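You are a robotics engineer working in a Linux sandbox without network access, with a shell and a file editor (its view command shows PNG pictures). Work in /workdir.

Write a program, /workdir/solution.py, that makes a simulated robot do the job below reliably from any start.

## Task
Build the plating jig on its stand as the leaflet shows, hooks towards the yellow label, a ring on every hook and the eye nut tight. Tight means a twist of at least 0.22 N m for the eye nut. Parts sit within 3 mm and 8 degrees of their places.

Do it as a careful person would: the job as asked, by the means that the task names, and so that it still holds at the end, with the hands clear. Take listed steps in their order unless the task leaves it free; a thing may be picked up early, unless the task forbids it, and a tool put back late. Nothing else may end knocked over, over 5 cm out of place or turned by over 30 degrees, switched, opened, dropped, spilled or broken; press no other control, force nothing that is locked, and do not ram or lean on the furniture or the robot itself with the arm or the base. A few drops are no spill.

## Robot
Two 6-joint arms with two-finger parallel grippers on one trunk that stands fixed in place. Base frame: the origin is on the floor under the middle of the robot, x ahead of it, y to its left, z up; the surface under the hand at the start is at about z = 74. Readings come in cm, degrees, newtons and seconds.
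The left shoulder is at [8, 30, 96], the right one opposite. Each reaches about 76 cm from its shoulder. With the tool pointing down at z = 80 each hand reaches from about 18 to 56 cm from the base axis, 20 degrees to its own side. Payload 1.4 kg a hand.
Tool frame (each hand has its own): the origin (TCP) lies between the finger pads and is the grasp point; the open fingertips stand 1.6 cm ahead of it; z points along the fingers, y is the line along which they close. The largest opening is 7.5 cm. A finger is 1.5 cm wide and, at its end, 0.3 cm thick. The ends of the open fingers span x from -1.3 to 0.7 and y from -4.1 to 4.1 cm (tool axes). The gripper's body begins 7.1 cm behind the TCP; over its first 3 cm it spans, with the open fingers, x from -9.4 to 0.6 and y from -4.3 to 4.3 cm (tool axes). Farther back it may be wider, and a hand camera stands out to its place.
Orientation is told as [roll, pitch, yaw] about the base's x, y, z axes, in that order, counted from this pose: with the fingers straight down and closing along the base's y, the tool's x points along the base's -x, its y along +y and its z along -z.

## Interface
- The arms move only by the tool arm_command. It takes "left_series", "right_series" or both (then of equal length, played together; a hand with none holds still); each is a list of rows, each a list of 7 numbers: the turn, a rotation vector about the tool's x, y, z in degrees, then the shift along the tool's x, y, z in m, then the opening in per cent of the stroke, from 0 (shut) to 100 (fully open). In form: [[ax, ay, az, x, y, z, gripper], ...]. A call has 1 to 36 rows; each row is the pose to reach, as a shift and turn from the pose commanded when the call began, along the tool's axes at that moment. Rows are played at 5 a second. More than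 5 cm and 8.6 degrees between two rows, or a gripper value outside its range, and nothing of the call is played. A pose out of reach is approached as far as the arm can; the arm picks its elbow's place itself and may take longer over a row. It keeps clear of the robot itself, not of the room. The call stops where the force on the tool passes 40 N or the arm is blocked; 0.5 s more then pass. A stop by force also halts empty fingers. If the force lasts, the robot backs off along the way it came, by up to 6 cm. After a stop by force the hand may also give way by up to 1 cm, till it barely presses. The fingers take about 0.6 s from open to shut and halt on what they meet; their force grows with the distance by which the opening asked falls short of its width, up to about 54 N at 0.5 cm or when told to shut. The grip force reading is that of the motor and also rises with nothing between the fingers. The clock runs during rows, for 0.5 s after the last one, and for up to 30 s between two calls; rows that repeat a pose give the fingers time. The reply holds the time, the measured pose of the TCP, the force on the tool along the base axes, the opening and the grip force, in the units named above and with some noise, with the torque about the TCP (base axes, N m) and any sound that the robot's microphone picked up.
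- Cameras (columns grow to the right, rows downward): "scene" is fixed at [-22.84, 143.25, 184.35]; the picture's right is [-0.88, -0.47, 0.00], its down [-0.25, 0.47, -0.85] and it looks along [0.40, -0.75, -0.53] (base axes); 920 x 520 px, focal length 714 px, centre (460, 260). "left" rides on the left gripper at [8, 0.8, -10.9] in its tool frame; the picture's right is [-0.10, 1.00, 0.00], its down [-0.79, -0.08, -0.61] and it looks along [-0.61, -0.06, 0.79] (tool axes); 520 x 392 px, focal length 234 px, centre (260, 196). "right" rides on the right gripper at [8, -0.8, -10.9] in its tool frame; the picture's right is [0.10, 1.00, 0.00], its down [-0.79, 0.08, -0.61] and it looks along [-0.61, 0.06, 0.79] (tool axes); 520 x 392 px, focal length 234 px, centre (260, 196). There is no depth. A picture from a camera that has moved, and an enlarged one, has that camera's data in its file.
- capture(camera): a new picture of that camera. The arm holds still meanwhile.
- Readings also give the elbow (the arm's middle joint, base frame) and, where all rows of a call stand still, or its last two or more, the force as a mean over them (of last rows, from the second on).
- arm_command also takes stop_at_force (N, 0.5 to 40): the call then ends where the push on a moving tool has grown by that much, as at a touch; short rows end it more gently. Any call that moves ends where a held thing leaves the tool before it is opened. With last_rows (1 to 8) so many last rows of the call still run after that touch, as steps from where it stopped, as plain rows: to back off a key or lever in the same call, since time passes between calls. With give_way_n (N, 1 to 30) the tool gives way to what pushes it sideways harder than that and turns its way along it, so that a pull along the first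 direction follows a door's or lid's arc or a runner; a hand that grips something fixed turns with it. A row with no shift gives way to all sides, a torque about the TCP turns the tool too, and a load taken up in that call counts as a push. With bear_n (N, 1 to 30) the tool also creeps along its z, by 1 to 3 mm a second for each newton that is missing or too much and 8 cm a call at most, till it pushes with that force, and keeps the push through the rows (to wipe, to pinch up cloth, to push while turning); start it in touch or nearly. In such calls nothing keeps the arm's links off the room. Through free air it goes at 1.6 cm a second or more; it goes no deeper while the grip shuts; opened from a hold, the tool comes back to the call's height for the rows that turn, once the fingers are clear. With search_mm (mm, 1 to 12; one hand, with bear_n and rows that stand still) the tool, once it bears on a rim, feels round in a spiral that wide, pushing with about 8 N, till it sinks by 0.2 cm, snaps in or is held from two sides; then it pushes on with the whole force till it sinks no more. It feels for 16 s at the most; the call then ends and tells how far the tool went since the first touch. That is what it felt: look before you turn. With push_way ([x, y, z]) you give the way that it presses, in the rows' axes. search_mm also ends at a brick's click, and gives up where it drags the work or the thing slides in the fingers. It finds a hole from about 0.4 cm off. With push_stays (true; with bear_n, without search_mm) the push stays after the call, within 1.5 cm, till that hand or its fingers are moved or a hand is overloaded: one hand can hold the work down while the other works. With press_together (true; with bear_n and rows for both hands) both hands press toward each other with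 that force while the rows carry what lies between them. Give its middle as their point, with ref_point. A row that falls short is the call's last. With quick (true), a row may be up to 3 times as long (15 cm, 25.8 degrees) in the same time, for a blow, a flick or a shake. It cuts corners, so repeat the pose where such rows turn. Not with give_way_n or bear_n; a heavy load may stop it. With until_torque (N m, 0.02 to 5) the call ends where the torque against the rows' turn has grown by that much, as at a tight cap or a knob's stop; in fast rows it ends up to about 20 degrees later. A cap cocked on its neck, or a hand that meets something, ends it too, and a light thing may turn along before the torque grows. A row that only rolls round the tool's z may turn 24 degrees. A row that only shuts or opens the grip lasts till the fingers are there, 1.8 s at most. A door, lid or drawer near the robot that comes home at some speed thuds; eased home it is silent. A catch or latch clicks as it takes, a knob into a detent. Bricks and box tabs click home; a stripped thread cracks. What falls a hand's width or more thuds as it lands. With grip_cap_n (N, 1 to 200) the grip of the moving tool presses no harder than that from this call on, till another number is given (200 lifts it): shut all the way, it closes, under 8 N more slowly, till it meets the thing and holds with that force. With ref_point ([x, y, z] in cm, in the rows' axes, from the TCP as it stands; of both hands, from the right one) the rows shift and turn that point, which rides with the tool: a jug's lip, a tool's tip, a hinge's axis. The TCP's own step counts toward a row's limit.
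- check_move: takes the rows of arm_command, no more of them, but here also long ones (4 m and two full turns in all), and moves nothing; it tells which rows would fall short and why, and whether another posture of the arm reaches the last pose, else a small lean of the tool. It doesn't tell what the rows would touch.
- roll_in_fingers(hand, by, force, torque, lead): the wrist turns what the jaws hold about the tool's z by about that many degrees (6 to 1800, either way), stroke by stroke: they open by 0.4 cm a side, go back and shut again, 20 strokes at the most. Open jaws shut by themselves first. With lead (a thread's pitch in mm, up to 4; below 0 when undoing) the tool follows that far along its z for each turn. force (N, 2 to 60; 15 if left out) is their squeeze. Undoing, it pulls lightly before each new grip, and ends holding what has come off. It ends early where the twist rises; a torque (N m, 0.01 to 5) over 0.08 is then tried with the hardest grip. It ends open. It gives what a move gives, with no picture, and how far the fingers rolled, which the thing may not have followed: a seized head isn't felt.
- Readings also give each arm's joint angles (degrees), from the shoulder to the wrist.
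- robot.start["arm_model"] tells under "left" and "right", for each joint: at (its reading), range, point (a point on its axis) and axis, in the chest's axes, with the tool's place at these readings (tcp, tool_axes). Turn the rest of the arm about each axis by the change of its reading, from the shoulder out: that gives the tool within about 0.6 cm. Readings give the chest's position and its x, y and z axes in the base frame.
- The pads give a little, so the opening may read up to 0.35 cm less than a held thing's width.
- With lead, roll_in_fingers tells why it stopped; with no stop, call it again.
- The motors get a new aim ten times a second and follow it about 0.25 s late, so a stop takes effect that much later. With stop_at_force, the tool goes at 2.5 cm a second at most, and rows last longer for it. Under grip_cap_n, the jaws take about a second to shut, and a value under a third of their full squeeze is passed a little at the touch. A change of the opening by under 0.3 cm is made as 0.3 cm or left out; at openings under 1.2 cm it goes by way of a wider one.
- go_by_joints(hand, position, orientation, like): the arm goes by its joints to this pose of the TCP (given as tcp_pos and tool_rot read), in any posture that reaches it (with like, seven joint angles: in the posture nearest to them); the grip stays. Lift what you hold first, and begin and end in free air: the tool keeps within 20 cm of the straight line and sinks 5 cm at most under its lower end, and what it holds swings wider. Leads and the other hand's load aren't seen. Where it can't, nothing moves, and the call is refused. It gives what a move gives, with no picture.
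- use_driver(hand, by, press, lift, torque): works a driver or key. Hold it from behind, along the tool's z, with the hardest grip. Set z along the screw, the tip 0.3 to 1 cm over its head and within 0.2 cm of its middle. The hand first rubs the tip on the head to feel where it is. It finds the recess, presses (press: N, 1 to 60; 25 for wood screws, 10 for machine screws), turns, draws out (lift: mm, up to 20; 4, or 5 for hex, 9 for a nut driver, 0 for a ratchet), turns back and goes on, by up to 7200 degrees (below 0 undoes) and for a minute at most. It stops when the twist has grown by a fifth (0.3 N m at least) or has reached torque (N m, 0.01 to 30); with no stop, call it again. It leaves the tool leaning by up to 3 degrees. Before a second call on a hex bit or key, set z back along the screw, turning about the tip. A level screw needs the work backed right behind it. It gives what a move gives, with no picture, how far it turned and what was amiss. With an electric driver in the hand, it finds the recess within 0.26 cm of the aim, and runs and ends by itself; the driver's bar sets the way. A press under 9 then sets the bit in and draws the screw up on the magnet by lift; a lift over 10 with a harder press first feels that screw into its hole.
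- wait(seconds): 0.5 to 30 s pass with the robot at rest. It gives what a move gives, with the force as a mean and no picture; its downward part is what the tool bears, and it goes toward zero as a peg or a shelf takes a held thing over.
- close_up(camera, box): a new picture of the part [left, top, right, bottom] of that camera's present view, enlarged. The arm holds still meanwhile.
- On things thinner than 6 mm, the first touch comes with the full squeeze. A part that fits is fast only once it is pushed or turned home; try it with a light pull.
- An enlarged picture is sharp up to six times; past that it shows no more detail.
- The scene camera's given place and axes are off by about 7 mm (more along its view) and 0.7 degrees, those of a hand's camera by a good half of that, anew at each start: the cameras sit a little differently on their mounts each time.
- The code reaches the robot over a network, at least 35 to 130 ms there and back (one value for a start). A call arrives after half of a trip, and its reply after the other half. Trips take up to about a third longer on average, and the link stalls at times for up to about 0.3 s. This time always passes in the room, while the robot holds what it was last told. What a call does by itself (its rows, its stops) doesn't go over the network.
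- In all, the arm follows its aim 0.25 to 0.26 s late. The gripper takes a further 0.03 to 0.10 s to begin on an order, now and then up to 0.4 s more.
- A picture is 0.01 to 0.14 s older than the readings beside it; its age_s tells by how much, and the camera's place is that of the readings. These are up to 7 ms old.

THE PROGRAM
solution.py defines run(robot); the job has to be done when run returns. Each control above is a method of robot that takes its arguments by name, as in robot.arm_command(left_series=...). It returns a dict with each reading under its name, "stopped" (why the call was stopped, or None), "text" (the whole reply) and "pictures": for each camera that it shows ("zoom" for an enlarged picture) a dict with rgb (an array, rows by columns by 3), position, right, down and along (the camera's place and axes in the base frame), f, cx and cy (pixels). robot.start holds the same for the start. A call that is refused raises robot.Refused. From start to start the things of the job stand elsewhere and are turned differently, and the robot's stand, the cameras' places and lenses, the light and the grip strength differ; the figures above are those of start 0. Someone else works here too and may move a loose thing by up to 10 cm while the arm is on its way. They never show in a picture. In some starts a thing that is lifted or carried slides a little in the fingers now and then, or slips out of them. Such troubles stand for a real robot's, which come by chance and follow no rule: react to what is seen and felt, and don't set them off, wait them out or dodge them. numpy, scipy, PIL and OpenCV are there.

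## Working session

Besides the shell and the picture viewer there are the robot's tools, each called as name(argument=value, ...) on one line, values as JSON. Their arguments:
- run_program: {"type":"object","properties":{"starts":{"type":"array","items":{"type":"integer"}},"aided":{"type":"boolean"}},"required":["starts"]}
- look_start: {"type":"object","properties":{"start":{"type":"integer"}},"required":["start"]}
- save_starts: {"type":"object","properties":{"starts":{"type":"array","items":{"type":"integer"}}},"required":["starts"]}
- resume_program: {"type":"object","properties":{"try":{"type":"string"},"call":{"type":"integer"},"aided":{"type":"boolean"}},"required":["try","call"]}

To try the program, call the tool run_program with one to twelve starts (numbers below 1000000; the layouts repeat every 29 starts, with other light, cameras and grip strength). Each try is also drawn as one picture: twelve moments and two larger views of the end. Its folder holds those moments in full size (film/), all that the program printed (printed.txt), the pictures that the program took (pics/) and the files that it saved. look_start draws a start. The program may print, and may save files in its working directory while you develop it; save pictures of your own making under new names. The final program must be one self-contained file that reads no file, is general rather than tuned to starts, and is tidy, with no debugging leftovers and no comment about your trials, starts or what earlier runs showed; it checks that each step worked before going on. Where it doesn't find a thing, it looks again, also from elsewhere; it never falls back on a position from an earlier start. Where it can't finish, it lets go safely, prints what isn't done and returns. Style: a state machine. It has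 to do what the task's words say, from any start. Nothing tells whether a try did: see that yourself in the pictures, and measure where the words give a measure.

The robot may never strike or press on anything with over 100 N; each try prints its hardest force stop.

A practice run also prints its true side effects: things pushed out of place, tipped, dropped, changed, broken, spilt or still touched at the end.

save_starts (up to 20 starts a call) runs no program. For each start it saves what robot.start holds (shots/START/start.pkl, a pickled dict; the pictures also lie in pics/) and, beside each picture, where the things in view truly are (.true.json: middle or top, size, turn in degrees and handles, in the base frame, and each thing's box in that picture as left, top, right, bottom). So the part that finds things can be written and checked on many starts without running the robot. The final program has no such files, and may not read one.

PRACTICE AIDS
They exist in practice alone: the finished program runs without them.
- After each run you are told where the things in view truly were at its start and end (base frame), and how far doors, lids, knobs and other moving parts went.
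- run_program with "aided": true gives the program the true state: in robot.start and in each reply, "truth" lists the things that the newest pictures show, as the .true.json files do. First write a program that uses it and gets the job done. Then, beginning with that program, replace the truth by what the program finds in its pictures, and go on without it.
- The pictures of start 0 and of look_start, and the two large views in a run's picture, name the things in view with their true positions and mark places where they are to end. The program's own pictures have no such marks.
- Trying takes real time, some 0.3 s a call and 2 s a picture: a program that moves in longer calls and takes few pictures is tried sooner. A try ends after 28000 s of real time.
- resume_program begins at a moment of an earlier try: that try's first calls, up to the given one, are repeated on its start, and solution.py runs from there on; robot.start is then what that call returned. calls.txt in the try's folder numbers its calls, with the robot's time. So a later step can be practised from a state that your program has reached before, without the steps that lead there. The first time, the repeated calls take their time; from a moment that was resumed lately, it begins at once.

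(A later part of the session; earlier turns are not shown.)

```bash
cd /workdir; sed -n 1,330p src/g_job.py
```

```text
# ---------------------------------------------------------------- the job

FIRST_LOOKOUTS = ((52, 15), (52, 45), (52, -10))
LOOKOUTS = ((-17, 5), (-15, 35), (8, 33), (0, 0), (-15, -26), (2, -28), (10, -10), (-22, -8), (12, 14), (-5, 20))
AROUND = ((0, 0), (-10, 0), (0, 14), (0, -14), (10, 0))
IN_GRIP = spread(0.12, 0.03, 0.12, 1.0, 2.0, 1.0)
RING_IN_GRIP = spread(0.15, 0.04, 0.15, 5.0, 4.0, 3.0)
SLIDING = spread(0.4, 0.05, 0.4, 5.0, 10.0, 4.0)
DROPPED_IN_SLOT = spread(0.15, 1.2, 0.04, 2.0, 5.0, 2.0)
ASKEW = 6.5
THREAD_LEAD, FULL_TWIST, ENOUGH_TWIST = 0.16, 0.35, 0.3
PATIENCE, MOST_STEPS = 9, 700


class Builder:
    """The state machine: each state does its step, checks it and returns the next state."""

    def __init__(self, robot):
        self.bench = Bench(robot)
        self.planner = Planner(self.bench)
        self.berths, self.given_up, self.inspected = [], [], False
        self.plan, self.goal, self.escape = None, None, []
        self.troubles = self.searches = 0
        self.swing, self.wound, self.undoing, self.idle_twists = None, 0.0, False, [0.1]

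    def run(self):
        state = self.survey
        for _ in range(MOST_STEPS):
            try:
                state = state()
            except (Trouble, np.linalg.LinAlgError) as trouble:
                print(f"{state.__name__}: {trouble}")
                self.troubles += 1
                state = self.recover if self.troubles < 2 * PATIENCE else None
            if state is None:
                break
        self.finish()

    # ------------------------------------------------------------ finding

    def near_stand(self, offset):
        return self.bench.all_of("stand")[0].world()[:2, 3] + offset

    def scan_spot(self, spot, fallen):
        """Scans a part of the table with a hand that can see it."""
        bench, (x, y) = self.bench, spot
        points = block((x - 4, x + 4), (y - 4, y + 4), (TABLE + 1,))
        for hand in bench.hands[::1 if y > 5 else -1]:
            bench.park(bench.other(hand))
            if bench.go_and_see(hand, points, (28, 40) if fallen else (38, 52), (40, 75) if x > 45 else (58, 80),
                                left_out=bench.things, alone=True):
                bench.scan(hand, points, fallen)
                return

    def survey(self):
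        bench = self.bench
        for hand in bench.hands:
            if hand.pose()[2, 3] < TABLE + 20:
                hand.line(shift(-8, 0, 14) @ hand.pose(), 1.0)
                bench.park(hand)
        for spot in FIRST_LOOKOUTS * 3:
            if not bench.all_of("stand"):
                self.scan_spot(spot + 2 * RANDOM.normal(size=2), False)
        for count, offset in enumerate(LOOKOUTS * 3 * len(bench.all_of("stand"))):
            if count < 5 or bench.missing():
                self.scan_spot(self.near_stand(offset) + RANDOM.normal(size=2) * count / 8, False)
        return self.begin if bench.all_of("stand") and bench.all_of("leaflet") else None

    def begin(self):
        corners = np.vstack([carry(T, shape.corners) for shape, T in self.bench.solids()])
        self.bench.surveyed, self.bench.edges = True, ConvexHull(corners[:, :2]).equations
        self.berths = post_berths(self.bench.all_of("stand")[0])
        return self.choose

    def seek(self, thing):
        """Looks at a thing from up to three sides, with empty hands; says whether it is where it should be."""
        bench, things = self.bench, [thing.parent, thing] if thing.support() in ("stand", "bar") else [thing]
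        for elevations, aside in (((12, 42), 0), ((40, 70), 25), ((20, 55), -25)):
            points = thing.corners()
            for hand in bench.hands[::1 if points[0, 1] > 5 else -1]:
                azimuths = azimuth_of(points[0] - hand.origin[:3, 3]) / 2 + aside + np.array([-25, 25])
                if bench.go_and_see(hand, points, (22, 36), elevations, azimuths, [thing.parent, thing], alone=True):
                    if bench.look(hand, things, points, 2.5)[-1]:
                        return True
                    break
        return False

    def dropped_in(self, thing):
        """Looks whether a lost part has dropped into a berth, or a slot of the rack, right below it."""
        slots = [Berth(kind, rack, slot, None, DROPPED_IN_SLOT)
                 for kind, slot in RING_SLOTS for rack in self.bench.all_of("rack")]
        last_seen = thing.world()
        for berth in self.next_berths() + slots:
            off = np.abs(berth.place() - last_seen)[:2, 3]
            if berth.kind == thing.kind and off[0] < 2.2 and off[1] < 3.5:
                thing.put(berth.anchor, berth.rest, berth.slack)
                if self.seek(thing):
                    if berth not in slots:
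                        self.fill(berth, thing)
                    return
        thing.lose(last_seen)

    def search(self):
        """Looks for parts that have moved or fallen: where they were last, round there, then all over the table."""
        bench = self.bench
        self.searches += 1
        lost = [thing for thing in bench.things if thing.lost and not thing.sought]
        for thing in lost:
            self.dropped_in(thing)
            thing.sought = True
        kinds = {thing.kind for thing in lost} or set(bench.missing())
        spots = [thing.world()[:2, 3] + offset for thing in lost for offset in AROUND]
        for spot in spots + [self.near_stand(offset) for offset in LOOKOUTS]:
            if kinds.intersection(bench.missing()):
                self.scan_spot(spot + self.searches * RANDOM.normal(size=2), True)
        for berth in self.berths:
            if berth.thing is not None and berth.thing.lost and berth.kind not in bench.missing():
                berth.thing = None
        return self.choose

    # ------------------------------------------------------------ choosing

    def next_berths(self):
        """The empty berths of the leaflet's next step."""
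        empty = [berth for berth in self.berths if berth.thing is None and berth not in self.given_up]
        return [berth for berth in empty if berth is empty[0] or berth.kind == empty[0].kind in RING_KINDS]

    def loose(self, kind):
        placed = [berth.thing for berth in self.berths]
        return [thing for thing in self.bench.all_of(kind) if thing not in placed and not thing.tries["given up"]]

    def choose(self):
        berths = self.next_berths()
        if any(thing.lost and not thing.sought for thing in self.bench.things):
            return self.search
        if not berths:
            return None if self.inspected else self.inspect
        things = sorted(self.loose(berths[0].kind), key=lambda thing: thing.world()[0, 3])
        if not things and self.searches < 2:
            return self.search
        if self.troubles >= PATIENCE:
            return self.give_up
        if things and things[0].kind == "nut" and things[0].support() == "stand":
            return self.face_nut
        self.planner.whim = np.clip(0.5 * (self.troubles - 1), 0, 2)
        self.plan = self.planner.plan(things, berths)
        if self.plan is None:
            self.troubles += PATIENCE // 3
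        return self.choose if self.plan is None else self.reach

    def give_up(self):
        """Goes on without one ring; without a part of the stack nothing more can be built."""
        berths = self.next_berths()
        self.given_up += berths[:1] if berths[0].kind in RING_KINDS else self.berths
        if self.plan is not None and self.plan.thing.kind == berths[0].kind:
            self.plan.thing.tries["given up"] += 1
        self.troubles = 0
        return self.choose

    # ------------------------------------------------------------ picking

    def reach(self):
        """Brings the open hand before the part and looks whether that is still as planned."""
        bench, (hand, thing, grasp, hold, _) = self.bench, self.plan
        hand.opening, planned = hold.width + GAPE, thing.world() @ grasp
        bench.make_room(hand, planned @ shift(z=[-STAND_OFF, 0]))
        bench.travel(hand, planned @ shift(z=-STAND_OFF))
        thing.stir(0.3)
        if not bench.look(hand, [thing])[0]:
            if thing.support() == "table" or thing.support() != "hand" and not self.seek(thing):
                thing.lose(thing.world())
            raise Trouble(f"the {thing.kind} does not show before the hand")
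        distance, angle = apart(planned, thing.world() @ grasp)
        if distance > 1.2 or angle > 12:
            raise Trouble(f"the {thing.kind} is not as it was seen")
        return self.grasp

    def grasp(self):
        hand, thing, grasp, hold, _ = self.plan
        self.escape = [hand.pose()]
        hand.line(thing.world() @ grasp @ shift(z=-1.5), 0.4)
        self.bench.look(hand, [thing])
        T = thing.world() @ grasp
        hand.line(T, 0.2, free=False)
        back = unit(-T[:3, 2] + [0, 0, 0.5 * (thing.support() == "table")])
        hand.settle(T, 1.2 * back, np.array([0.2, 0.2, 0.2]))
        if np.linalg.norm(hand.miss(T)) > 0.6:
            raise Trouble(f"the fingers did not get round the {thing.kind}")
        error = step_of(inverse(hand.pose()) @ thing.world() @ grasp)
        if not max(hold.width - 0.5, 0.1) < hand.grip(0, 4) < hold.width + 0.4:
            raise Trouble(f"the {thing.kind} is not between the fingers")
        held, support, lift = nudge(error * [1, 0, 1, 0, 1, 0]) @ inverse(grasp), thing.support(), lift_for(thing)
        thing.put(hand.tool, held, in_own_axes(RING_IN_GRIP if thing.kind in RING_KINDS else IN_GRIP, held),
                  in_own_axes(SLIDING, held))
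        hand.load, hand.hold, self.escape = thing, hold, []
        if support == "hand":
            return self.part_hands
        if not hold.lifts:
            return self.pull
        if support == "bar":
            return self.straighten
        hand.line(shift(z=lift) @ hand.pose(), 0.3)
        self.bench.look(hand, [thing])
        return self.bring

    def pull(self):
        self.goal = self.plan.berth.rest
        self.plan.hand.line(self.way_in()[-1], 0.25, free=False)
        return self.release

    def offer(self):
        """Holds a ring out for the other hand, which takes it in a way that suits a hook."""
        bench, (giver, ring, *_) = self.bench, self.plan
        ring.tries["offered"] += 1
        self.troubles += ring.tries["offered"] > 2
        found = self.planner.handover(giver, self.next_berths()) if ring.tries["offered"] % 5 else None
        if found is None:
            return self.put_aside
        joints, plan = found
        bench.park(plan.hand)
        bench.travel(giver, giver.frames(joints)[-1])
        ring.stir(0.15)
        bench.look(giver, [ring])
        self.plan, bench.giver = plan, giver.parts() + [(CAMERA, giver.pose())]
        return self.reach

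    def part_hands(self):
        taker, giver = self.plan.hand, self.bench.other(self.plan.hand)
        giver.load, self.bench.giver = None, []
        giver.grip(giver.hold.width + LET_GO, 3)
        giver.line(giver.pose() @ shift(z=-2 * STAND_OFF), 0.3)
        self.bench.park(giver)
        self.bench.look(taker, [taker.load])
        return self.bring

    # ------------------------------------------------------------ placing

    def way_in(self):
        """The tool's poses on the way into the berth, by the newest beliefs."""
        return self.plan.berth.base() @ self.plan.berth.way @ self.goal @ inverse(self.plan.thing.T)

    def bring(self):
        """Carries the part to where the way into a berth begins."""
        hand, thing, _, _, berth = self.plan
        berths = [each for each in self.next_berths() if each.kind == thing.kind and self.troubles < PATIENCE]
        found = self.planner.deliver(hand, [berth] if berth.anchor is None else berths)
        if found is None:
            return self.offer if thing.kind in RING_KINDS and berths else self.put_aside
        berth, self.goal = found
        self.plan = self.plan._replace(berth=berth)
        self.bench.make_room(hand, self.way_in()[:1])
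        self.bench.travel(hand, self.way_in()[0])
        if berth.anchor is None:
            return self.set_down
        return self.hang if thing.kind in RING_KINDS else self.thread

    def watchers(self, points, azimuths, elevations):
        """The free hand, if it can be brought to see the points, and the working one."""
        hand, thing, _, _, berth = self.plan
        other = self.bench.other(hand)
        placed = self.bench.go_and_see(other, points, (22, 36), elevations, azimuths, [berth.anchor, thing])
        return [other, hand] if placed else [hand]

    def watch_stud(self):
        """Looks at the stud and the part over it; says whether both showed."""
        hand, thing, _, _, berth = self.plan
        azimuths = np.sort(azimuth_of(hand.pose()[:, 2]) + hand.sign * np.array([50, 105]))
        points = carry(berth.base(), block((-0.7, 0.7), (-0.7, 0.7), (STUD_TOP - 2.5, STUD_TOP + 3)))
        watchers = self.watchers(points, azimuths, (8, 35))[::-1]
        return np.array([self.bench.look(each, [berth.anchor, thing], points) for each in watchers], bool).any(0).all()

    def thread(self):
        """Brings the part over the stud, then lowers it down the post."""
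        hand, thing, _, _, berth = self.plan
        berth.anchor.stir(0.2)
        thing.stir(0.15)
        if not self.watch_stud():
            raise Trouble(f"the {thing.kind} does not show over the stud")
        tolerance = {"tube": 0.25, "bar": 0.15}.get(thing.kind, 0.08)
        for _ in range(3):
            T = self.on_post(berth.entry + 0.6)
            hand.line(T, 0.15)
            hand.settle(T, (0, 0, 1.2), np.array([tolerance, tolerance, 0.45]))
            self.watch_stud()
            if np.linalg.norm(hand.miss(self.on_post(0))[:2]) < 1.5 * tolerance:
                break
        self.escape = [self.way_in()[0]]
        if thing.kind == "nut":
            berth.rest, self.wound, self.undoing = self.goal, 0.0, False
            self.lower(-0.25, 0.08, 0.5)
            return self.release
        self.lower(berth.entry - 1.0, 0.08, 0.6)
        self.bench.make_room(hand, self.way_in())
        if berth.entry > 3.4:
            self.lower(berth.entry - 3.4, 0.12, 0.7)
        for rise in berth.way[2:-1, 2, 3]:
            self.lower(rise, 0.35, 1.5)
        self.lower(0, 0.3, 0.4)
        return self.release

    def on_post(self, rise):
        """The tool's pose when the part is so high above its berth."""
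        return self.plan.berth.base() @ shift(z=rise) @ self.goal @ inverse(self.plan.thing.T)

    def lower(self, rise, pace, tolerance):
        """Lowers the part; where it catches, stirs it with more and more pressure."""
        hand, T = self.plan.hand, self.on_post(rise)
        hand.line(T, pace, free=False)
        for radius, press in ((0.15, 0.7), (0.25, 1.5), (0.35, 2.0), (0.2, 4.0)):
            if hand.miss(T)[2] > tolerance:
                hand.stir_round(T, radius, press)
        if hand.miss(T)[2] > tolerance:
            raise Trouble(f"the {self.plan.thing.kind} does not go down the post")

    def watch_hook(self, whole_bar=False):
        """Looks at bar and ring, first from the front; says for each look whether they showed."""
        _, ring, _, _, berth = self.plan
        bar, seen = berth.anchor, []
        points = np.vstack([ring.corners(), carry(berth.place(), ring.shape.corners)])
        for hand in self.watchers(points, (-40, 40), (8, 40)):
            if whole_bar:
                self.bench.look(hand, [bar.parent, bar], bar.corners())
            seen.append(self.bench.look(hand, [bar, ring], points, 2.5))
        return np.array(seen, bool)

    def way_over_hook(self):
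        """The way in, but with the hook aimed at the middle of what the fingers leave open of the ring."""
        way, ring = self.way_in(), self.plan.thing
```

```bash
cd /workdir; sed -n 331,600p src/g_job.py
```

```text
        outward = unit(self.goal[:3, :3] @ (carry(inverse(ring.T), (0, 0, 1.2)) * [0, 1, 1]))
        return shift(*np.outer([0.3, 0.3, 0.3, 0.15, 0], self.plan.berth.base()[:3, :3] @ outward).T) @ way

    def hang(self):
        """Slips the ring over its hook and looks whether it is round it."""
        hand, ring, _, _, berth = self.plan
        bar = berth.anchor
        bar.stir(0.8)
        ring.stir(0.2)
        if not self.watch_hook(whole_bar=True).any(0).all():
            raise Trouble(f"the {ring.kind} does not show before its hook")
        way = self.way_over_hook()
        self.bench.make_room(hand, way)
        self.escape = [way[0]]
        hand.line(way[1], 0.15)
        hand.settle(way[1], -1.2 * berth.base()[:3, 0], np.array([0.5, 0.25, 0.25]))
        self.escape = [way[2], way[0]]
        hand.trace(np.concatenate([between(hand.pose(), way[2]), between(way[2], way[3])]), 0.1, free=False)
        bar.stir(0.8)
        ring.stir(0.4)
        seen = self.watch_hook().any(0).all()
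        x, y, z = (inverse(berth.base() @ berth.dip) @ ring.world())[:3, 3]
        if not seen or x < -0.65 or math.hypot(y, z) > 1.2:
            raise Trouble(f"the {ring.kind} did not go over its hook")
        return self.seat

    def straighten(self):
        """A ring that hung askew has been gripped again; this lifts it off the hook's dip, to seat it anew."""
        hand, ring, _, _, berth = self.plan
        berth.thing, seen = None, inverse(berth.base()) @ ring.world()
        self.goal = berth.goals[np.argmin([apart(seen, goal)[1] for goal in berth.goals] + 30 * berth.costs)]
        self.escape = list(self.way_over_hook()[[3, 2, 0]])
        hand.line(shift(z=0.6) @ self.way_in()[-1], 0.1, free=False)
        self.bench.look(hand, [berth.anchor, ring], ring.corners(), 2.5)
        return self.seat

    def seat(self):
        way = self.way_over_hook()
        self.escape = list(way[[3, 2, 0]])
        self.plan.hand.line(way[-1], 0.1, free=False)
        return self.release

    def set_down(self):
        self.plan.thing.stir(0.15)
        self.bench.look(self.plan.hand, [self.plan.thing])
        self.plan.hand.line(self.way_in()[-1], 0.2, free=False)
        return self.release

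    def put_aside(self):
        """Sets the held part on a free spot of the table, to take it anew."""
        berth = self.planner.aside(self.plan.hand)
        if berth is None:
            raise Trouble(f"there is no room for the {self.plan.thing.kind}")
        self.plan, self.troubles = self.plan._replace(berth=berth), self.troubles + 1
        return self.bring

    def release(self):
        hand, thing, _, hold, berth = self.plan
        hand.load, self.escape = None, [hand.pose() @ shift(z=-STAND_OFF)]
        thing.put(berth.anchor, berth.rest, berth.slack)
        hand.grip(hold.width + LET_GO, 3)
        self.back_out()
        return self.check_ring if thing.support() == "bar" else self.check

    def check(self):
        hand, thing, _, _, berth = self.plan
        if not self.bench.look(hand, [thing])[0]:
            thing.lose(thing.world())
            raise Trouble(f"the {thing.kind} does not show where it was put")
        if berth.anchor is not None:
            self.fill(berth, thing)
        return self.choose

    def check_ring(self):
        """A ring counts as hung when it shows from the front; if it hangs askew, it is gripped once more."""
        _, ring, _, _, berth = self.plan
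        berth.anchor.stir(0.4)
        self.fill(berth, ring)
        seen = self.watch_hook()[:-1, 1]
        if not (seen.any() or self.seek(ring)):
            ring.lose(ring.world())
            raise Trouble(f"the {ring.kind} is not on its hook")
        turned = np.degrees(rotation_vector(ring.T[:3, :3]))
        if math.hypot(turned[2], turned[0] * (ring.kind == "triangle ring")) > ASKEW and ring.tries["seated"] < 2:
            ring.tries["seated"] += 1
            self.plan = self.planner.direct([ring], [berth])
            return self.choose if self.plan is None else self.reach
        return self.choose

    def fill(self, berth, thing):
        """Books a part as placed; a bar brings four hooks. The nut counts only once it is tight."""
        if thing.kind != "nut":
            berth.thing, self.troubles, self.searches, self.inspected = thing, 0, 0, False
        if thing.kind == "bar":
            kind = RING_KINDS[sum(each.kind == "bar" and each.thing is not None for each in self.berths) - 1]
            after = self.berths.index(berth) + 1
            self.berths[after:after] = [HookBerth(kind, thing, place) for place in HOOK_PLACES]

    def inspect(self):
        """Looks once more at every ring, as later steps may have knocked one off."""
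        hooks = [berth for berth in self.berths if berth.kind in RING_KINDS and berth.thing is not None]
        for berth in sorted(hooks, key=lambda berth: berth.rest[1, 3]):
            ring, sought = berth.thing, berth.thing.lost
            ring.put(berth.anchor, berth.rest, berth.slack)
            berth.anchor.stir(0.4)
            if not self.seek(ring):
                ring.lose(ring.world())
                ring.sought = sought
        self.inspected = True
        return self.choose

    # ------------------------------------------------------------ the nut

    def round_stud(self, T, degrees):
        """Poses that carry T clockwise round the stud, sinking with the thread."""
        base, angles = self.plan.berth.base(), np.linspace(0, degrees, int(abs(degrees) / 3) + 1)
        return base @ shift(z=-THREAD_LEAD * angles / 360) @ turn("z", -angles) @ inverse(base) @ T

    def stroke(self):
        """Where the next stroke grips the nut's eye, flat or across, and how far it can turn from there."""
        nut, (pitch, middle), sense = self.plan.thing, self.swing, -1 if self.undoing else 1
        unused = (55 + sense * (middle - azimuth_of(nut.world()[:, 0]))) % 90
        eye = carry(self.plan.berth.base(), (0, 0, nut.T[2, 3] + EYE_CENTRE))
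        return shift(*eye) @ pointing(middle + sense * (55 - unused), pitch) @ shift(z=-0.2), sense * (100 - unused)

    def face_nut(self):
        """Brings an open hand before the nut on the stud."""
        nut = self.loose("nut")[0]
        hand, *self.swing = self.planner.swing(nut)
        self.plan = Plan(hand, nut, None, Hold(None, WIDE_GAPE - GAPE, 0), self.next_berths()[0])
        hand.opening = WIDE_GAPE
        self.bench.park(self.bench.other(hand))
        self.bench.travel(hand, self.stroke()[0] @ shift(z=-STAND_OFF))
        self.bench.look(hand, [nut.parent, nut], nut.corners(), 2.5)
        return self.wind

    def twist(self):
        return self.plan.hand.reply[self.plan.hand.side + "_wrist_torque"][2]

    def wind(self):
        """One stroke: the open hand swings back round the nut's eye, grips it and turns it."""
        hand, nut, _, _, berth = self.plan
        hand.anchor()
        hand.line(self.stroke()[0], 1.0)
        self.escape = [hand.pose() @ shift(z=-STAND_OFF)]
        nut.stir(0.4)
        if not self.bench.look(hand, [berth.anchor, nut], nut.corners(), 2.5)[1]:
            nut.lose(nut.world())
            raise Trouble("the nut does not show on the stud")
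        T, degrees = self.stroke()
        distance, angle = apart(hand.pose(), T)
        if distance > 0.35 or angle > 5:
            hand.line(T, 0.5)
        else:
            T = shift(*-hand.miss(T)) @ hand.pose()
        if hand.grip(0, 3) < 0.3:
            raise Trouble("the nut is not between the fingers")
        before = hand.pose()
        ran = hand.trace(self.round_stud(T, degrees), 0.55, free=False, press=1.0,
                         until_torque=0.6 if self.undoing else 0.27)
        self.book_turn(before)
        if not self.undoing and (not ran or self.twist() > np.median(self.idle_twists) + 0.12):
            return self.tighten
        self.idle_twists += [] if self.undoing else [self.twist()]
        hand.grip(WIDE_GAPE, 3)
        self.undoing &= self.wound > -90 and ran
        if self.wound > 8 * 360:
            raise Trouble("the nut does not come tight")
        return self.wind

    def book_turn(self, before):
        """Moves the nut by as much as the hand has turned it."""
        hand, nut, _, _, berth = self.plan
        turned = (azimuth_of(before[:, 1]) - azimuth_of(hand.pose()[:, 1]) + 180) % 360 - 180
        nut.T = berth.rest = shift(z=-THREAD_LEAD * turned / 360) @ nut.T @ turn("z", -turned)
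        self.wound += turned
        self.escape = [hand.pose() @ shift(z=-STAND_OFF)]

    def tighten(self):
        """Turns on in small steps and reads the twist, less what the arm's own friction shows as twist."""
        hand, nut, _, _, berth = self.plan
        before, twists = hand.pose(), [0.0]
        path, spare = hand.solve(self.round_stud(before, 24)[1:])
        for goal in path[np.minimum.accumulate(spare) > 0]:
            hand.steer([goal] * 3, free=False)
            twists.append(self.twist() - np.median(self.idle_twists))
            if twists[-1] > FULL_TWIST or len(twists) > 3 and twists[-1] < max(max(twists) - 0.07, 0.08):
                break
        hand.line(hand.pose(), 0.3, free=False)
        self.book_turn(before)
        hand.grip(WIDE_GAPE, 3)
        if max(twists) < ENOUGH_TWIST - 0.02 * min(nut.tries["firm"], 3):
            nut.tries["firm"] += max(twists) > 0.2
            return self.wind
        if self.wound < 540 and nut.T[2, 3] > NUT_SEAT + 0.25:
            self.undoing = True
            raise Trouble("the nut binds above its seat")
        berth.thing, self.troubles = nut, 0
        self.back_out()
        return self.choose

    # ------------------------------------------------------------ when things go wrong, and the end

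    def back_out(self):
        """Leaves a tight place by the poses noted on the way in."""
        while self.escape:
            try:
                self.plan.hand.line(self.escape.pop(0), 0.25, free=False)
            except Trouble as trouble:
                print(f"backing out: {trouble}")

    def recover(self):
        """Backs out, then goes on with the part if it is still held."""
        if not self.berths:
            return self.survey
        if self.escape and self.plan.hand.load is None:
            self.plan.hand.grip(self.plan.hold.width + GAPE, 3)
        self.back_out()
        self.bench.giver = []
        for hand in self.bench.hands:
            if hand.load is not None:
                hand.grip(0)
                self.plan = Plan(hand, hand.load, None, hand.hold, self.plan.berth)
                return self.bring if hand.hold.lifts else self.release
        return self.choose

    def finish(self):
        """Lets go of what is still held, takes the hands clear and tells what is not done."""
        self.bench.giver = []
        for hand in self.bench.hands:
            try:
                if hand.load is not None:
                    height, hand.load = hand.load.corners()[:, 2].min() - TABLE, None
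                    hand.line(shift(z=-height) @ hand.pose(), 0.2, free=False, stop_at_force=20)
                    hand.grip(hand.hold.width + GAPE, 3)
                self.bench.park(hand)
            except Trouble as trouble:
                print(f"the {hand.side} hand is not clear: {trouble}")
        left = Counter(berth.kind for berth in self.berths if berth.thing is None or berth.thing.lost)
        if not self.berths:
            print("Not done: nothing is built, as the stand or the leaflet was not found.")
        elif left:
            print("Not done:", ", ".join(f"{count} x {kind}" for kind, count in left.items()))
        else:
            print("The jig is built.")


def run(robot):
    Builder(robot).run()
```

```bash
cd /workdir; cat dev/hooks.py; cat dev/x6.py; cat mk.sh; cat dev/ed.py
```

```text
# ================= practice hooks =================
import pickle, time, os, sys, traceback, types
np.set_printoptions(precision=2, suppress=True, linewidth=200)
class OutOfTime(BaseException): pass
import signal
def _alarm(*a): raise OutOfTime()
try: signal.signal(signal.SIGVTALRM,_alarm);signal.setitimer(signal.ITIMER_VIRTUAL,900)
except Exception: pass
class Dev: limit=1500; n=0; calls=0; t=0; pend=None; verbose=True; log=None; stop=None
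def six(T): return step_of(T)*[1,1,1,57.296,57.296,57.296]
def say(*a):
    if Dev.log is None: Dev.log=open('log.txt','w')
    print(f'[{Dev.t:.0f}s c{Dev.calls}]',*a,flush=True,file=Dev.log)
_print=print
def print(*a,**k):
    if 'file' not in k: say('!!',*a);_print(f'[{Dev.t:.0f}s]',*a,flush=True)
    else: _print(*a,**k)
class Spy:
    def __init__(s,robot): s.r=robot;s.start=robot.start;s.Refused=robot.Refused
    def __getstate__(s): return {}
    def __getattr__(s,name):
        if name.startswith('__') or name=='r': raise AttributeError(name)
        f=getattr(s.r,name)
        def call(**kw):
            if Dev.t>Dev.limit or Dev.calls>Dev.limit*1.2 or time.process_time()>900: raise OutOfTime()
            r=f(**kw);Dev.calls+=1;Dev.t=r.get('time',Dev.t)
            if r.get('stopped'): say('STOPPED',r['stopped'])
            for line in r.get('text','').split('\n'):
                if any(w in line.lower() for w in('sound','heard','microphone','out of reach')): say('  >>',line)
            return r
        return call
def flush_picture():
    if Dev.pend is None: return
    view,name,marks=Dev.pend;Dev.pend=None
    im=np.ascontiguousarray(view.rgb[:,:,::-1].astype(np.uint8))
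    for px,col in marks:
        for p in px: cv2.rectangle(im,(int(p[0]),int(p[1])),(int(p[0]),int(p[1])+1),col,-1)
    cv2.imwrite(name,np.ascontiguousarray(im[::-1,::-1]),[1,88])
_picture=Hand.picture
def picture(self,box=None):
    flush_picture();v=_picture(self,box);Dev.n+=1;v.n=Dev.n;v.side=self.side;v.call=Dev.calls;Dev.pend=(v,f'o{Dev.n:03d}.jpg',[]);return v
Hand.picture=picture
_fit=Bench.fit
def fit(self,view,thing,*a,**k):
    if self.surveyed and getattr(Dev,'keep',0):
        view.refresh();T=thing.world()
        pickle.dump(dict(call=view.call,n=view.n,kind=thing.kind,camera=view.camera,cast=view.cast,T=T,prior=self.belief.relative(thing,view.frame,T[:3,3])[1],slack=thing.slack,
            things=[(t.kind,t.world()) for t in self.things if t is not thing and not t.lost],hands=[(h.width,h.frames(h.joints)) for h in self.hands],held=any(h.load is thing for h in self.hands)),open('fits.pkl','ab'))
    r=_fit(self,view,thing,*a,**k);f=thing.last_fit
    if r is not None:
        if Dev.pend and Dev.pend[0] is view:
            view.refresh();Dev.pend[2].append((view.project(outline(view,thing.shape,thing.world(),self.hiders(thing),7)[0]),(255,0,255) if r else (0,0,255)))
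    if Dev.verbose and (self.surveyed or (thing.kind not in RING_KINDS and r is not None)): say(f'  p{view.n} {view.side[0]} f{view.focal:.0f} {thing.kind} {"ok" if r else "NO"} q{f.quality:.2f} n{f.count} s{f.surprise:.0f}',f.step*[1,1,1,57.3,57.3,57.3])
    return r
Bench.fit=fit
_steer=Hand.steer
def steer(self,goals,free=True,**o):
    before=self.joints.copy();r=_steer(self,goals,free,**o);T=self.frames(goals[-1])[-1]
    pickle.dump(dict(side=self.side,call=Dev.calls,state=getattr(Dev,'state',''),ran=r,free=free,goals=np.array(goals),before=before,aim=self.aim.copy(),reading=self.reading.copy(),joints=self.joints.copy(),heading=self.heading.copy(),lag=self.lag.copy(),
        load=self.load and (self.load.kind,self.load.T),ft=self.reply[self.side+'_ft_force']+self.reply[self.side+'_wrist_torque']),open('moves.pkl','ab'))
    say(f'  mv {self.side[0]} {len(goals)} at',self.pose()[:3,3],'miss',self.miss(T),f'{apart(self.pose(),T)[1]:.1f} F',self.reply[self.side+'_ft_force'],'w',self.width);return r
Hand.steer=steer
_grip=Hand.grip
def grip(self,*a,**k):
    r=_grip(self,*a,**k);say('  grip',a,r,self.reply[self.side+'_grasp_force']);return r
Hand.grip=grip
def report(bench):
    for t in bench.things:
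        if t.kind not in RING_KINDS: say(t.kind,six(t.world()),'LOST'*t.lost)
    for h in bench.hands: say(h.side,h.linkage.offsets,six(h.base.T),'lag',h.lag.T.ravel(),'cast',h.cast)
def checkpoint(b,name):
    m=types.ModuleType(__name__);m.__dict__.update(globals());old=sys.modules.get(__name__);sys.modules[__name__]=m
    for h in b.bench.hands: h.reply={k:v for k,v in h.reply.items() if k!='pictures'}
    pickle.dump((b,Dev.calls,Dev.n),open(name,'wb'))
    if old is not None: sys.modules[__name__]=old
class Unp(pickle.Unpickler):
    def find_class(s,mod,name): return globals()[name] if name in globals() and not mod.startswith(('numpy','scipy','builtins','collections')) else super().find_class(mod,name)
def restore(name,robot):
    b,Dev.calls,Dev.n=Unp(open(name,'rb')).load()
    for h in b.bench.hands: h.robot=robot
    for t in b.bench.things: t.shape=SHAPES[t.kind]
    return b
def traced(name):
    f=getattr(Builder,name)
    def g(self):
        say(f'== {name}',f'cpu {time.process_time():.0f}');Dev.state=name
        if name in('choose',):
            checkpoint(self,f'ck{Dev.calls:04d}.pkl')
            if not getattr(Dev,'rep',0): Dev.rep=1;report(self.bench)
            if getattr(Dev,'only',None): self.berths=[b for k,b in enumerate(self.berths) if k in Dev.only];Dev.only=None
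            if Dev.stop and Dev.stop(self): return None
        r=f(self)
        if r is not None and r.__name__=='reach':
            p=self.plan;say('  plan',p.hand.side,p.thing.kind,p.thing.world()[:3,3],'z',(p.thing.world()@p.grasp)[:3,2],'cost %.2f'%p.hold.cost,'w',p.hold.width,'to',(p.berth.base()@p.berth.rest)[:3,3])
        return r
    g.__name__=name;setattr(Builder,name,g)
for _n in 'survey search choose give_up reach grasp pull offer part_hands bring thread hang straighten seat set_down put_aside release check check_ring face_nut wind tighten inspect recover finish'.split():
    if hasattr(Builder,_n): traced(_n)
def go(robot,ck=None,state='survey'):
    try:
        robot=Spy(robot);b=Builder(robot) if ck is None else restore(ck,robot)
        if state!='survey': b.survey=getattr(b,state)
        b.run()
        report(b.bench)
    except OutOfTime: _print('OUT OF TIME')
    finally: flush_picture()
def run(robot):
    Dev.keep=1;Dev.limit=1700
    Dev.stop=lambda b: Dev.t<150 and b.bench.missing() and not any(x.thing for x in b.berths)
    go(robot)
#!/bin/bash
cd /workdir; cat src/*.py "$@" > solution.py; python -c "import ast;ast.parse(open('solution.py').read())"
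def sub(f,a,b,n=1):
    f='/workdir/src/'+f+'.py' if '/' not in f else f
    s=open(f).read()
    assert s.count(a)>=1,(f,a)
    assert n==0 or s.count(a)==n,(f,a,s.count(a))
    open(f,'w').write(s.replace(a,b))
```

```bash
cd /workdir; cat dev/mock.py; cat dev/off.py; ls runs; ls runs/020_start107 | head -30
```

```text
# offline dry run: ideal arms, no pictures.  usage: [F=failure rate] [V=1] python dev/mock.py layouts...
import sys,glob,pickle,time,os
src=''.join(open(f).read() for f in sorted(glob.glob('/workdir/src/*.py')))
open('/tmp/mock_src%d.py'%os.getpid(),'w').write(src)
exec(compile(src,'/tmp/mock_src%d.py'%os.getpid(),'exec'))
np.set_printoptions(precision=1,suppress=True,linewidth=200)
LAY=pickle.load(open('/workdir/dev/lay.pkl','rb'));START=pickle.load(open('/workdir/shots/0/start.pkl','rb'))
V=int(os.environ.get('V',0));F=float(os.environ.get('F',0));NOISE=float(os.environ.get('N',0))
class R:
    start=START
    class Refused(Exception):pass
class M: t=0;pics=0;b=None;state='';worst={};rng=None
def play(self,aims,**o):
    aims=np.array(aims);M.t+=len(aims)/5+0.7
    b=M.b.bench;p=M.b.plan
    out=[p.thing] if p is not None and M.state not in('reach','bring') else []
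    g=b.giver;near=M.state=='part_hands' or (M.state=='recover')
    c=b.clearance(self,aims,left_out=out,opening=self.width if self.opening==0 else self.opening,alone=near).min()
    if c<M.worst.get(M.state,(0.0,))[0]: M.worst[M.state]=(round(c,2),p and p.thing.kind[:2])
    self.aim=self.joints=self.reading=aims[-1].copy();self.linkage.read(self.joints)
    self.width=self.opening if self.opening>0 else p.hold.width
    tight=M.b.wound>1150
    self.reply={'stopped':None,'text':'',self.side+'_wrist_torque':[0,0,0.5 if tight else 0.1]}
    if self.load is not None and M.rng.random()<F/4: self.width=0;self.check_load()
    return not(o.get('until_torque') and tight)
SOFTNESS[:]=0;Hand.play=play;Hand.learn_lag=lambda *a:None;Hand.anchor=lambda s:None
def look(self,hand,things,*a,**k):
    M.pics+=1
    for t in things:
        if NOISE and t.parent is hand.tool and M.state=='grasp': t.T=nudge(NOISE*M.rng.normal(size=6)*([.15,.03,.15,.06,.06,.04] if t.kind in RING_KINDS else [.1,.02,.1,.01,.03,.01]))@t.T
        if F and t.support()=='bar' and M.state=='check_ring' and M.rng.random()<0.1: t.T=t.T@turn('z',10)
    return [M.rng.random()>=F for t in things]
Bench.look=look;Bench.fit_fingers=lambda *a:None
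def scan(self,hand,points,fallen):
    M.pics+=1
    for kind in self.missing():
        if M.rng.random()<0.5:
            t=Thing(self.belief,kind,None,shift(*points.mean(0)),ON_TABLE);t.lost=True
            rests=resting(kind,True);rest=rests[M.rng.integers(len(rests)) if kind!='bar' else 0]
            sp=M.b.planner.free_spots(t,5,rest);t.put(None,sp[-1],ON_TABLE);self.things.append(t)
            if V: print('   found',kind,t.T[:3,3],t.T[:3,2])
Bench.scan=scan
def stand_of(l): r=min(LAY[l]['large ring']);return np.array([r[0]+13.1,r[1]+22.2])
def build(l,seed):
    rng=M.rng=np.random.default_rng(seed)
    b=M.b=Builder(R());be=b.bench;s=stand_of(l)
    for h in be.hands:
        h.lag[:]=0;h.aim=h.joints=h.reading=PARKED.copy();h.linkage.read(h.joints)
        if NOISE: h.base.T=h.base.T@nudge(rng.normal(size=6)*[.4,.4,.4,.008,.008,.008]);h.linkage.offsets=rng.normal(size=6)*[1,.7,1,1.5,1.5,2];h.linkage.read(h.joints)
    def add(kind,x,y,yaw):
        t=Thing(be.belief,kind,None,shift(x,y,TABLE)@turn('z',yaw)@resting(kind)[0],ON_TABLE);be.things.append(t);return t
    add('stand',*s,0);rack=add('rack',*(s+[-6.8,-30]),0)
    be.things+=[Thing(be.belief,k,rack,T,IN_SLOT) for k,T in RING_SLOTS]
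    add('leaflet',*(s+([13.5,-rng.uniform(15,28)] if seed%2 else [12,-17])),0 if seed%2 else -20)
    for x,y,a in LAY[l]['hook bar']:
        T=shift(x,y)@turn('z',a+90)@shift(1.15);add('bar',T[0,3],T[1,3],a+90)
    for x,y,a in LAY[l]['spacer tube']: add('tube',x,y,a)
    spots=[np.array(t[:2])-stand_of(k) for k in range(28) for t in LAY[k]['spacer tube']]+[(-24,-32),(-23,-43),(-20,-20)]*6
    for kind in ['tube']*(3-len(LAY[l]['spacer tube']))+['bar']*(3-len(LAY[l]['hook bar']))+['washer','nut']:
        for _ in range(999):
            p=s+spots[rng.integers(len(spots))] if kind!='bar' else s+[rng.uniform(-25,10),rng.uniform(25,40)]
            pts=np.array([[*p,TABLE+0.7]]) if kind!='bar' else np.array([[p[0],p[1]+d,TABLE+.7] for d in(-12,-6,0,6,12)])
            if p[0]>23 and min(sh.distance(carry(inverse(T),pts)).min() for sh,T in be.solids())>4:break
        add(kind,*p,rng.uniform(0,360)*(kind!='bar'))
    b.begin();b.survey=b.choose;return b
def traced(name):
    f=getattr(Builder,name)
    def g(self):
        M.state=name;t=time.process_time()
        try: r=f(self)
        finally: M.cpu[name]=M.cpu.get(name,0)+time.process_time()-t
        if name in('put_aside','give_up','search'): M.seq.append('<'+name+'>')
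        if r is not None and r.__name__=='reach':
            p=self.plan;tag={'offer':'=','check_ring':'^'}.get(name,'')+p.hand.side[0].upper()+p.thing.kind[:2]+('' if p.berth.anchor else '~' if p.hold.lifts else '>');M.seq.append(tag)
            if V: print(tag,p.thing.world()[:3,3],(p.thing.world()@p.grasp)[:3,2],p.hold.cost,p.berth.place()[:3,3],'t',round(M.t))
            if len(M.seq)>90: return None
        return r
    g.__name__=name;setattr(Builder,name,g)
for n in 'search choose give_up reach grasp pull offer part_hands bring thread hang straighten seat set_down put_aside release check check_ring face_nut wind tighten inspect recover finish'.split(): traced(n)
if __name__=='__main__':
  for a in sys.argv[1:]:
    l,_,seed=a.partition(':');l=int(l);M.t=M.pics=0;M.worst={};M.cpu={};M.seq=[]
    b=build(l,int(seed or l));print('---',l,stand_of(l));b.run()
    print(' '.join(M.seq),'| t',round(M.t),'pics',M.pics,M.worst,{k:round(v) for k,v in M.cpu.items() if v>3},flush=True)
import sys,glob,pickle,json,os,time
src=''.join(open(f).read() for f in sorted(glob.glob('/workdir/src/*.py')))
open('/tmp/off_src.py','w').write(src);exec(compile(src,'/tmp/off_src.py','exec'))
sys.path.insert(0,'/workdir');from mont import mont
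np.set_printoptions(precision=2,suppress=True,linewidth=200)
def records(run,name='fits.pkl'):
    f=open(f'/workdir/runs/{run}/{name}','rb');out=[]
    while 1:
        try: out.append(pickle.load(f))
        except EOFError: return out
class Fr:
    def __init__(s,T): s.T=T
    def world(s): return s.T
def view_of(run,r):
    f=sorted(glob.glob(f'/workdir/runs/{run}/pics/*.png'),key=lambda f:int(os.path.basename(f).split('_')[0]))[r['n']+2];j=json.load(open(f[:-3]+'json'))
    return View(dict(rgb=cv2.imread(f)[:,:,::-1],f=j['f'],cx=j['cx'],cy=j['cy']),Fr(r['camera']),r['cast'])
def others_of(r):
    o=[(SHAPES[k],T) for k,T in r['things']]
    for w,fr in r['hands']: o+=[(hand_shape(round(w,1)),fr[-1])]+[(s,fr[k]) for k,s in LINK_SHAPES.items()]
    return o
def draw(v,shape,T,others,col=(255,0,255),im=None,gap=6):
    im=np.ascontiguousarray(v.rgb[:,:,::-1].astype(np.uint8)) if im is None else im
    for p in v.project(outline(v,shape,T,others,gap)[0]): cv2.rectangle(im,(int(p[0]-.5),int(p[1]-.5)),(int(p[0]+.5),int(p[1]+.5)),col,-1)
    return im
def crop(v,im,shape,T,size=260):
    p=v.project(carry(T,shape.corners));c=(p.max(0)+p.min(0))/2;h=min(np.ptp(p,axis=0).max()/2+15,200)
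    M=np.array([[-size/2/h,0,size/2+c[0]*size/2/h],[0,-size/2/h,size/2+c[1]*size/2/h]]);return cv2.warpAffine(im,M,(size,size),flags=cv2.INTER_LINEAR)
002_start1
004_start9
005_start3
006_start3
007_start3
007_start32
008_start3
008_start32
009_start3
010_start24
010_start3
011_start24
012_start24
013_start24
014_start24
015_start24
016_start0
016_start13
016_start15
016_start20
016_start23
016_start24
016_start28
016_start5
017_start0
017_start13
017_start20
017_start5
018_start0
018_start15
018_start20
018_start23
019_start0
019_start13
019_start20
019_start23
019_start5
020_start100
020_start107
020_start87
020_start88
calls.txt
ck0036.pkl
ck0062.pkl
ck0090.pkl
ck0113.pkl
ck0137.pkl
ck0161.pkl
ck0184.pkl
ck0212.pkl
ck0222.pkl
ck0236.pkl
ck0263.pkl
ck0286.pkl
ck0310.pkl
ck0360.pkl
ck0397.pkl
ck0419.pkl
ck0435.pkl
film
film.png
fits.pkl
log.txt
moves.pkl
o001.jpg
o002.jpg
o003.jpg
o004.jpg
o005.jpg
o006.jpg
o007.jpg
```

```bash
cd /workdir; grep -h "STOPPED\|>>" runs/0*/log.txt | sed 's/^\[[^]]*\]//' | sed 's/[0-9.]\+/N/g' | sort | uniq -c | sort -rn | head -30; grep -h '!!' runs/020*/log.txt | cut -c1-150; cat /tmp/r2.py
```

```text
      7  STOPPED stopped in row N (left hand): the force on the tool passed its limit at N N (the readings are from after the stop); the commanded pose is now the measured one
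      6  STOPPED stopped in row N (left hand): the held thing left the tool; the commanded pose is now the measured one
      5  STOPPED stopped in row N (left hand): the torque grew by the amount asked; the commanded pose is now the measured one
      4    >> left hand out of reach, approached as far as the arm can: row N (row N: the arm can't take that pose from this posture; short by N cm and N degrees)
      2    >> right hand out of reach, approached as far as the arm can: row N (row N: the arm would meet the robot's body; short by N cm and N degrees)
      2    >> heard: thud
      1  STOPPED stopped in row N (left hand): it sank and bears again, or is held from two sides; the commanded pose is now the measured one
[187s c107] !! hang: the large ring does not show before its hook
[229s c123] !! hang: the large ring did not go over its hook
[258s c135] !! grasp: the large ring is not between the fingers
[284s c149] !! hang: the large ring did not go over its hook
[378s c194] !! reach: the large ring is not as it was seen
[422s c219] !! reach: the large ring is not as it was seen
[425s c221] !! reach: the large ring is not as it was seen
[440s c228] !! grasp: the large ring is not between the fingers
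[452s c236] !! grasp: the large ring is not between the fingers
[463s c244] !! grasp: the large ring is not between the fingers
[475s c252] !! grasp: the large ring is not between the fingers
[488s c260] !! grasp: the large ring is not between the fingers
[495s c264] !! reach: the large ring is not as it was seen
[507s c268] !! reach: the large ring does not show before the hand
[646s c341] !! reach: the triangle ring does not show before the hand
[755s c394] !! reach: the triangle ring is not as it was seen
[758s c396] !! reach: the triangle ring is not as it was seen
[768s c400] !! going to look: the arm was stopped: None
[780s c407] !! reach: the triangle ring does not show before the hand
[793s c419] !! reach: the triangle ring does not show before the hand
[1108s c600] !! reach: the small ring is not as it was seen
[1197s c646] !! grasp: the small ring is not between the fingers
[1212s c654] !! grasp: the small ring is not between the fingers
[1238s c665] !! reach: the small ring does not show before the hand
[1324s c735] !! Not done: 1 x large ring, 1 x triangle ring, 2 x small ring, 1 x washer, 1 x nut
[769s c436] !! Not done: 1 x bar, 1 x washer, 1 x nut
[248s c131] !! thread: the bar does not go down the post
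[255s c135] !! bring: the bar slipped out
[416s c255] !! thread: the bar does not go down the post
[458s c273] !! thread: the bar does not go down the post
[500s c291] !! thread: the bar does not go down the post
[547s c313] !! thread: the bar does not go down the post
[596s c336] !! thread: the bar does not go down the post
[643s c358] !! thread: the bar does not go down the post
[688s c377] !! thread: the bar does not go down the post
[721s c387] !! Not done: 3 x bar, 2 x tube, 1 x washer, 1 x nut
[266s c152] !! thread: the bar does not go down the post
[269s c153] !! backing out: the bar slipped out
[271s c155] !! going to look: the arm was stopped: stopped in row 4 (left hand): the force on the tool passed its limit at 51 N (the readings are from
[274s c157] !! going to look: the arm was stopped: stopped in row 5 (left hand): the force on the tool passed its limit at 54 N (the readings are from
[293s c167] !! grasp: the fingers did not get round the large ring
[360s c203] !! grasp: the fingers did not get round the large ring
[411s c227] !! hang: the large ring did not go over its hook
[834s c444] !! grasp: the triangle ring is not between the fingers
[890s c475] !! reach: the triangle ring is not as it was seen
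[1047s c551] !! grasp: the fingers did not get round the bar
[1202s c634] !! hang: a pose is out of reach
[1202s c634] !! backing out: a pose is out of reach
[1340s c700] !! grasp: the fingers did not get round the small ring
[1355s c709] !! grasp: the fingers did not get round the small ring
[1494s c774] !! grasp: the fingers did not get round the washer
exec(open('/workdir/dev/off.py').read())
ims=[];labs=[]
for run in sys.argv[1:]:
  for r in [r for r in records(run) if r['kind'] in RING_KINDS and not r['held'] and r['T'][2,3]<79][::2][:12]:
    v=view_of(run,r);T=[T for k,T in r['things'] if k=='rack'][0];sh=SHAPES['rack']
    o=[x for x in others_of(r) if x[0] is not sh]+[(SHAPES[r['kind']],r['T'])]
    t=time.time();f=Fit(v,sh,T,o,spread(.4,1.0));t=time.time()-t
    ims.append(draw(v,sh,f.pose,o)[::-1,::-1].copy());labs.append(f"{r['n']} q{f.quality:.2f} n{f.count} s{f.surprise:.0f} t{t:.1f}")
mont(ims[:24],'/workdir/v/a.png',6,0.63,labs)
```

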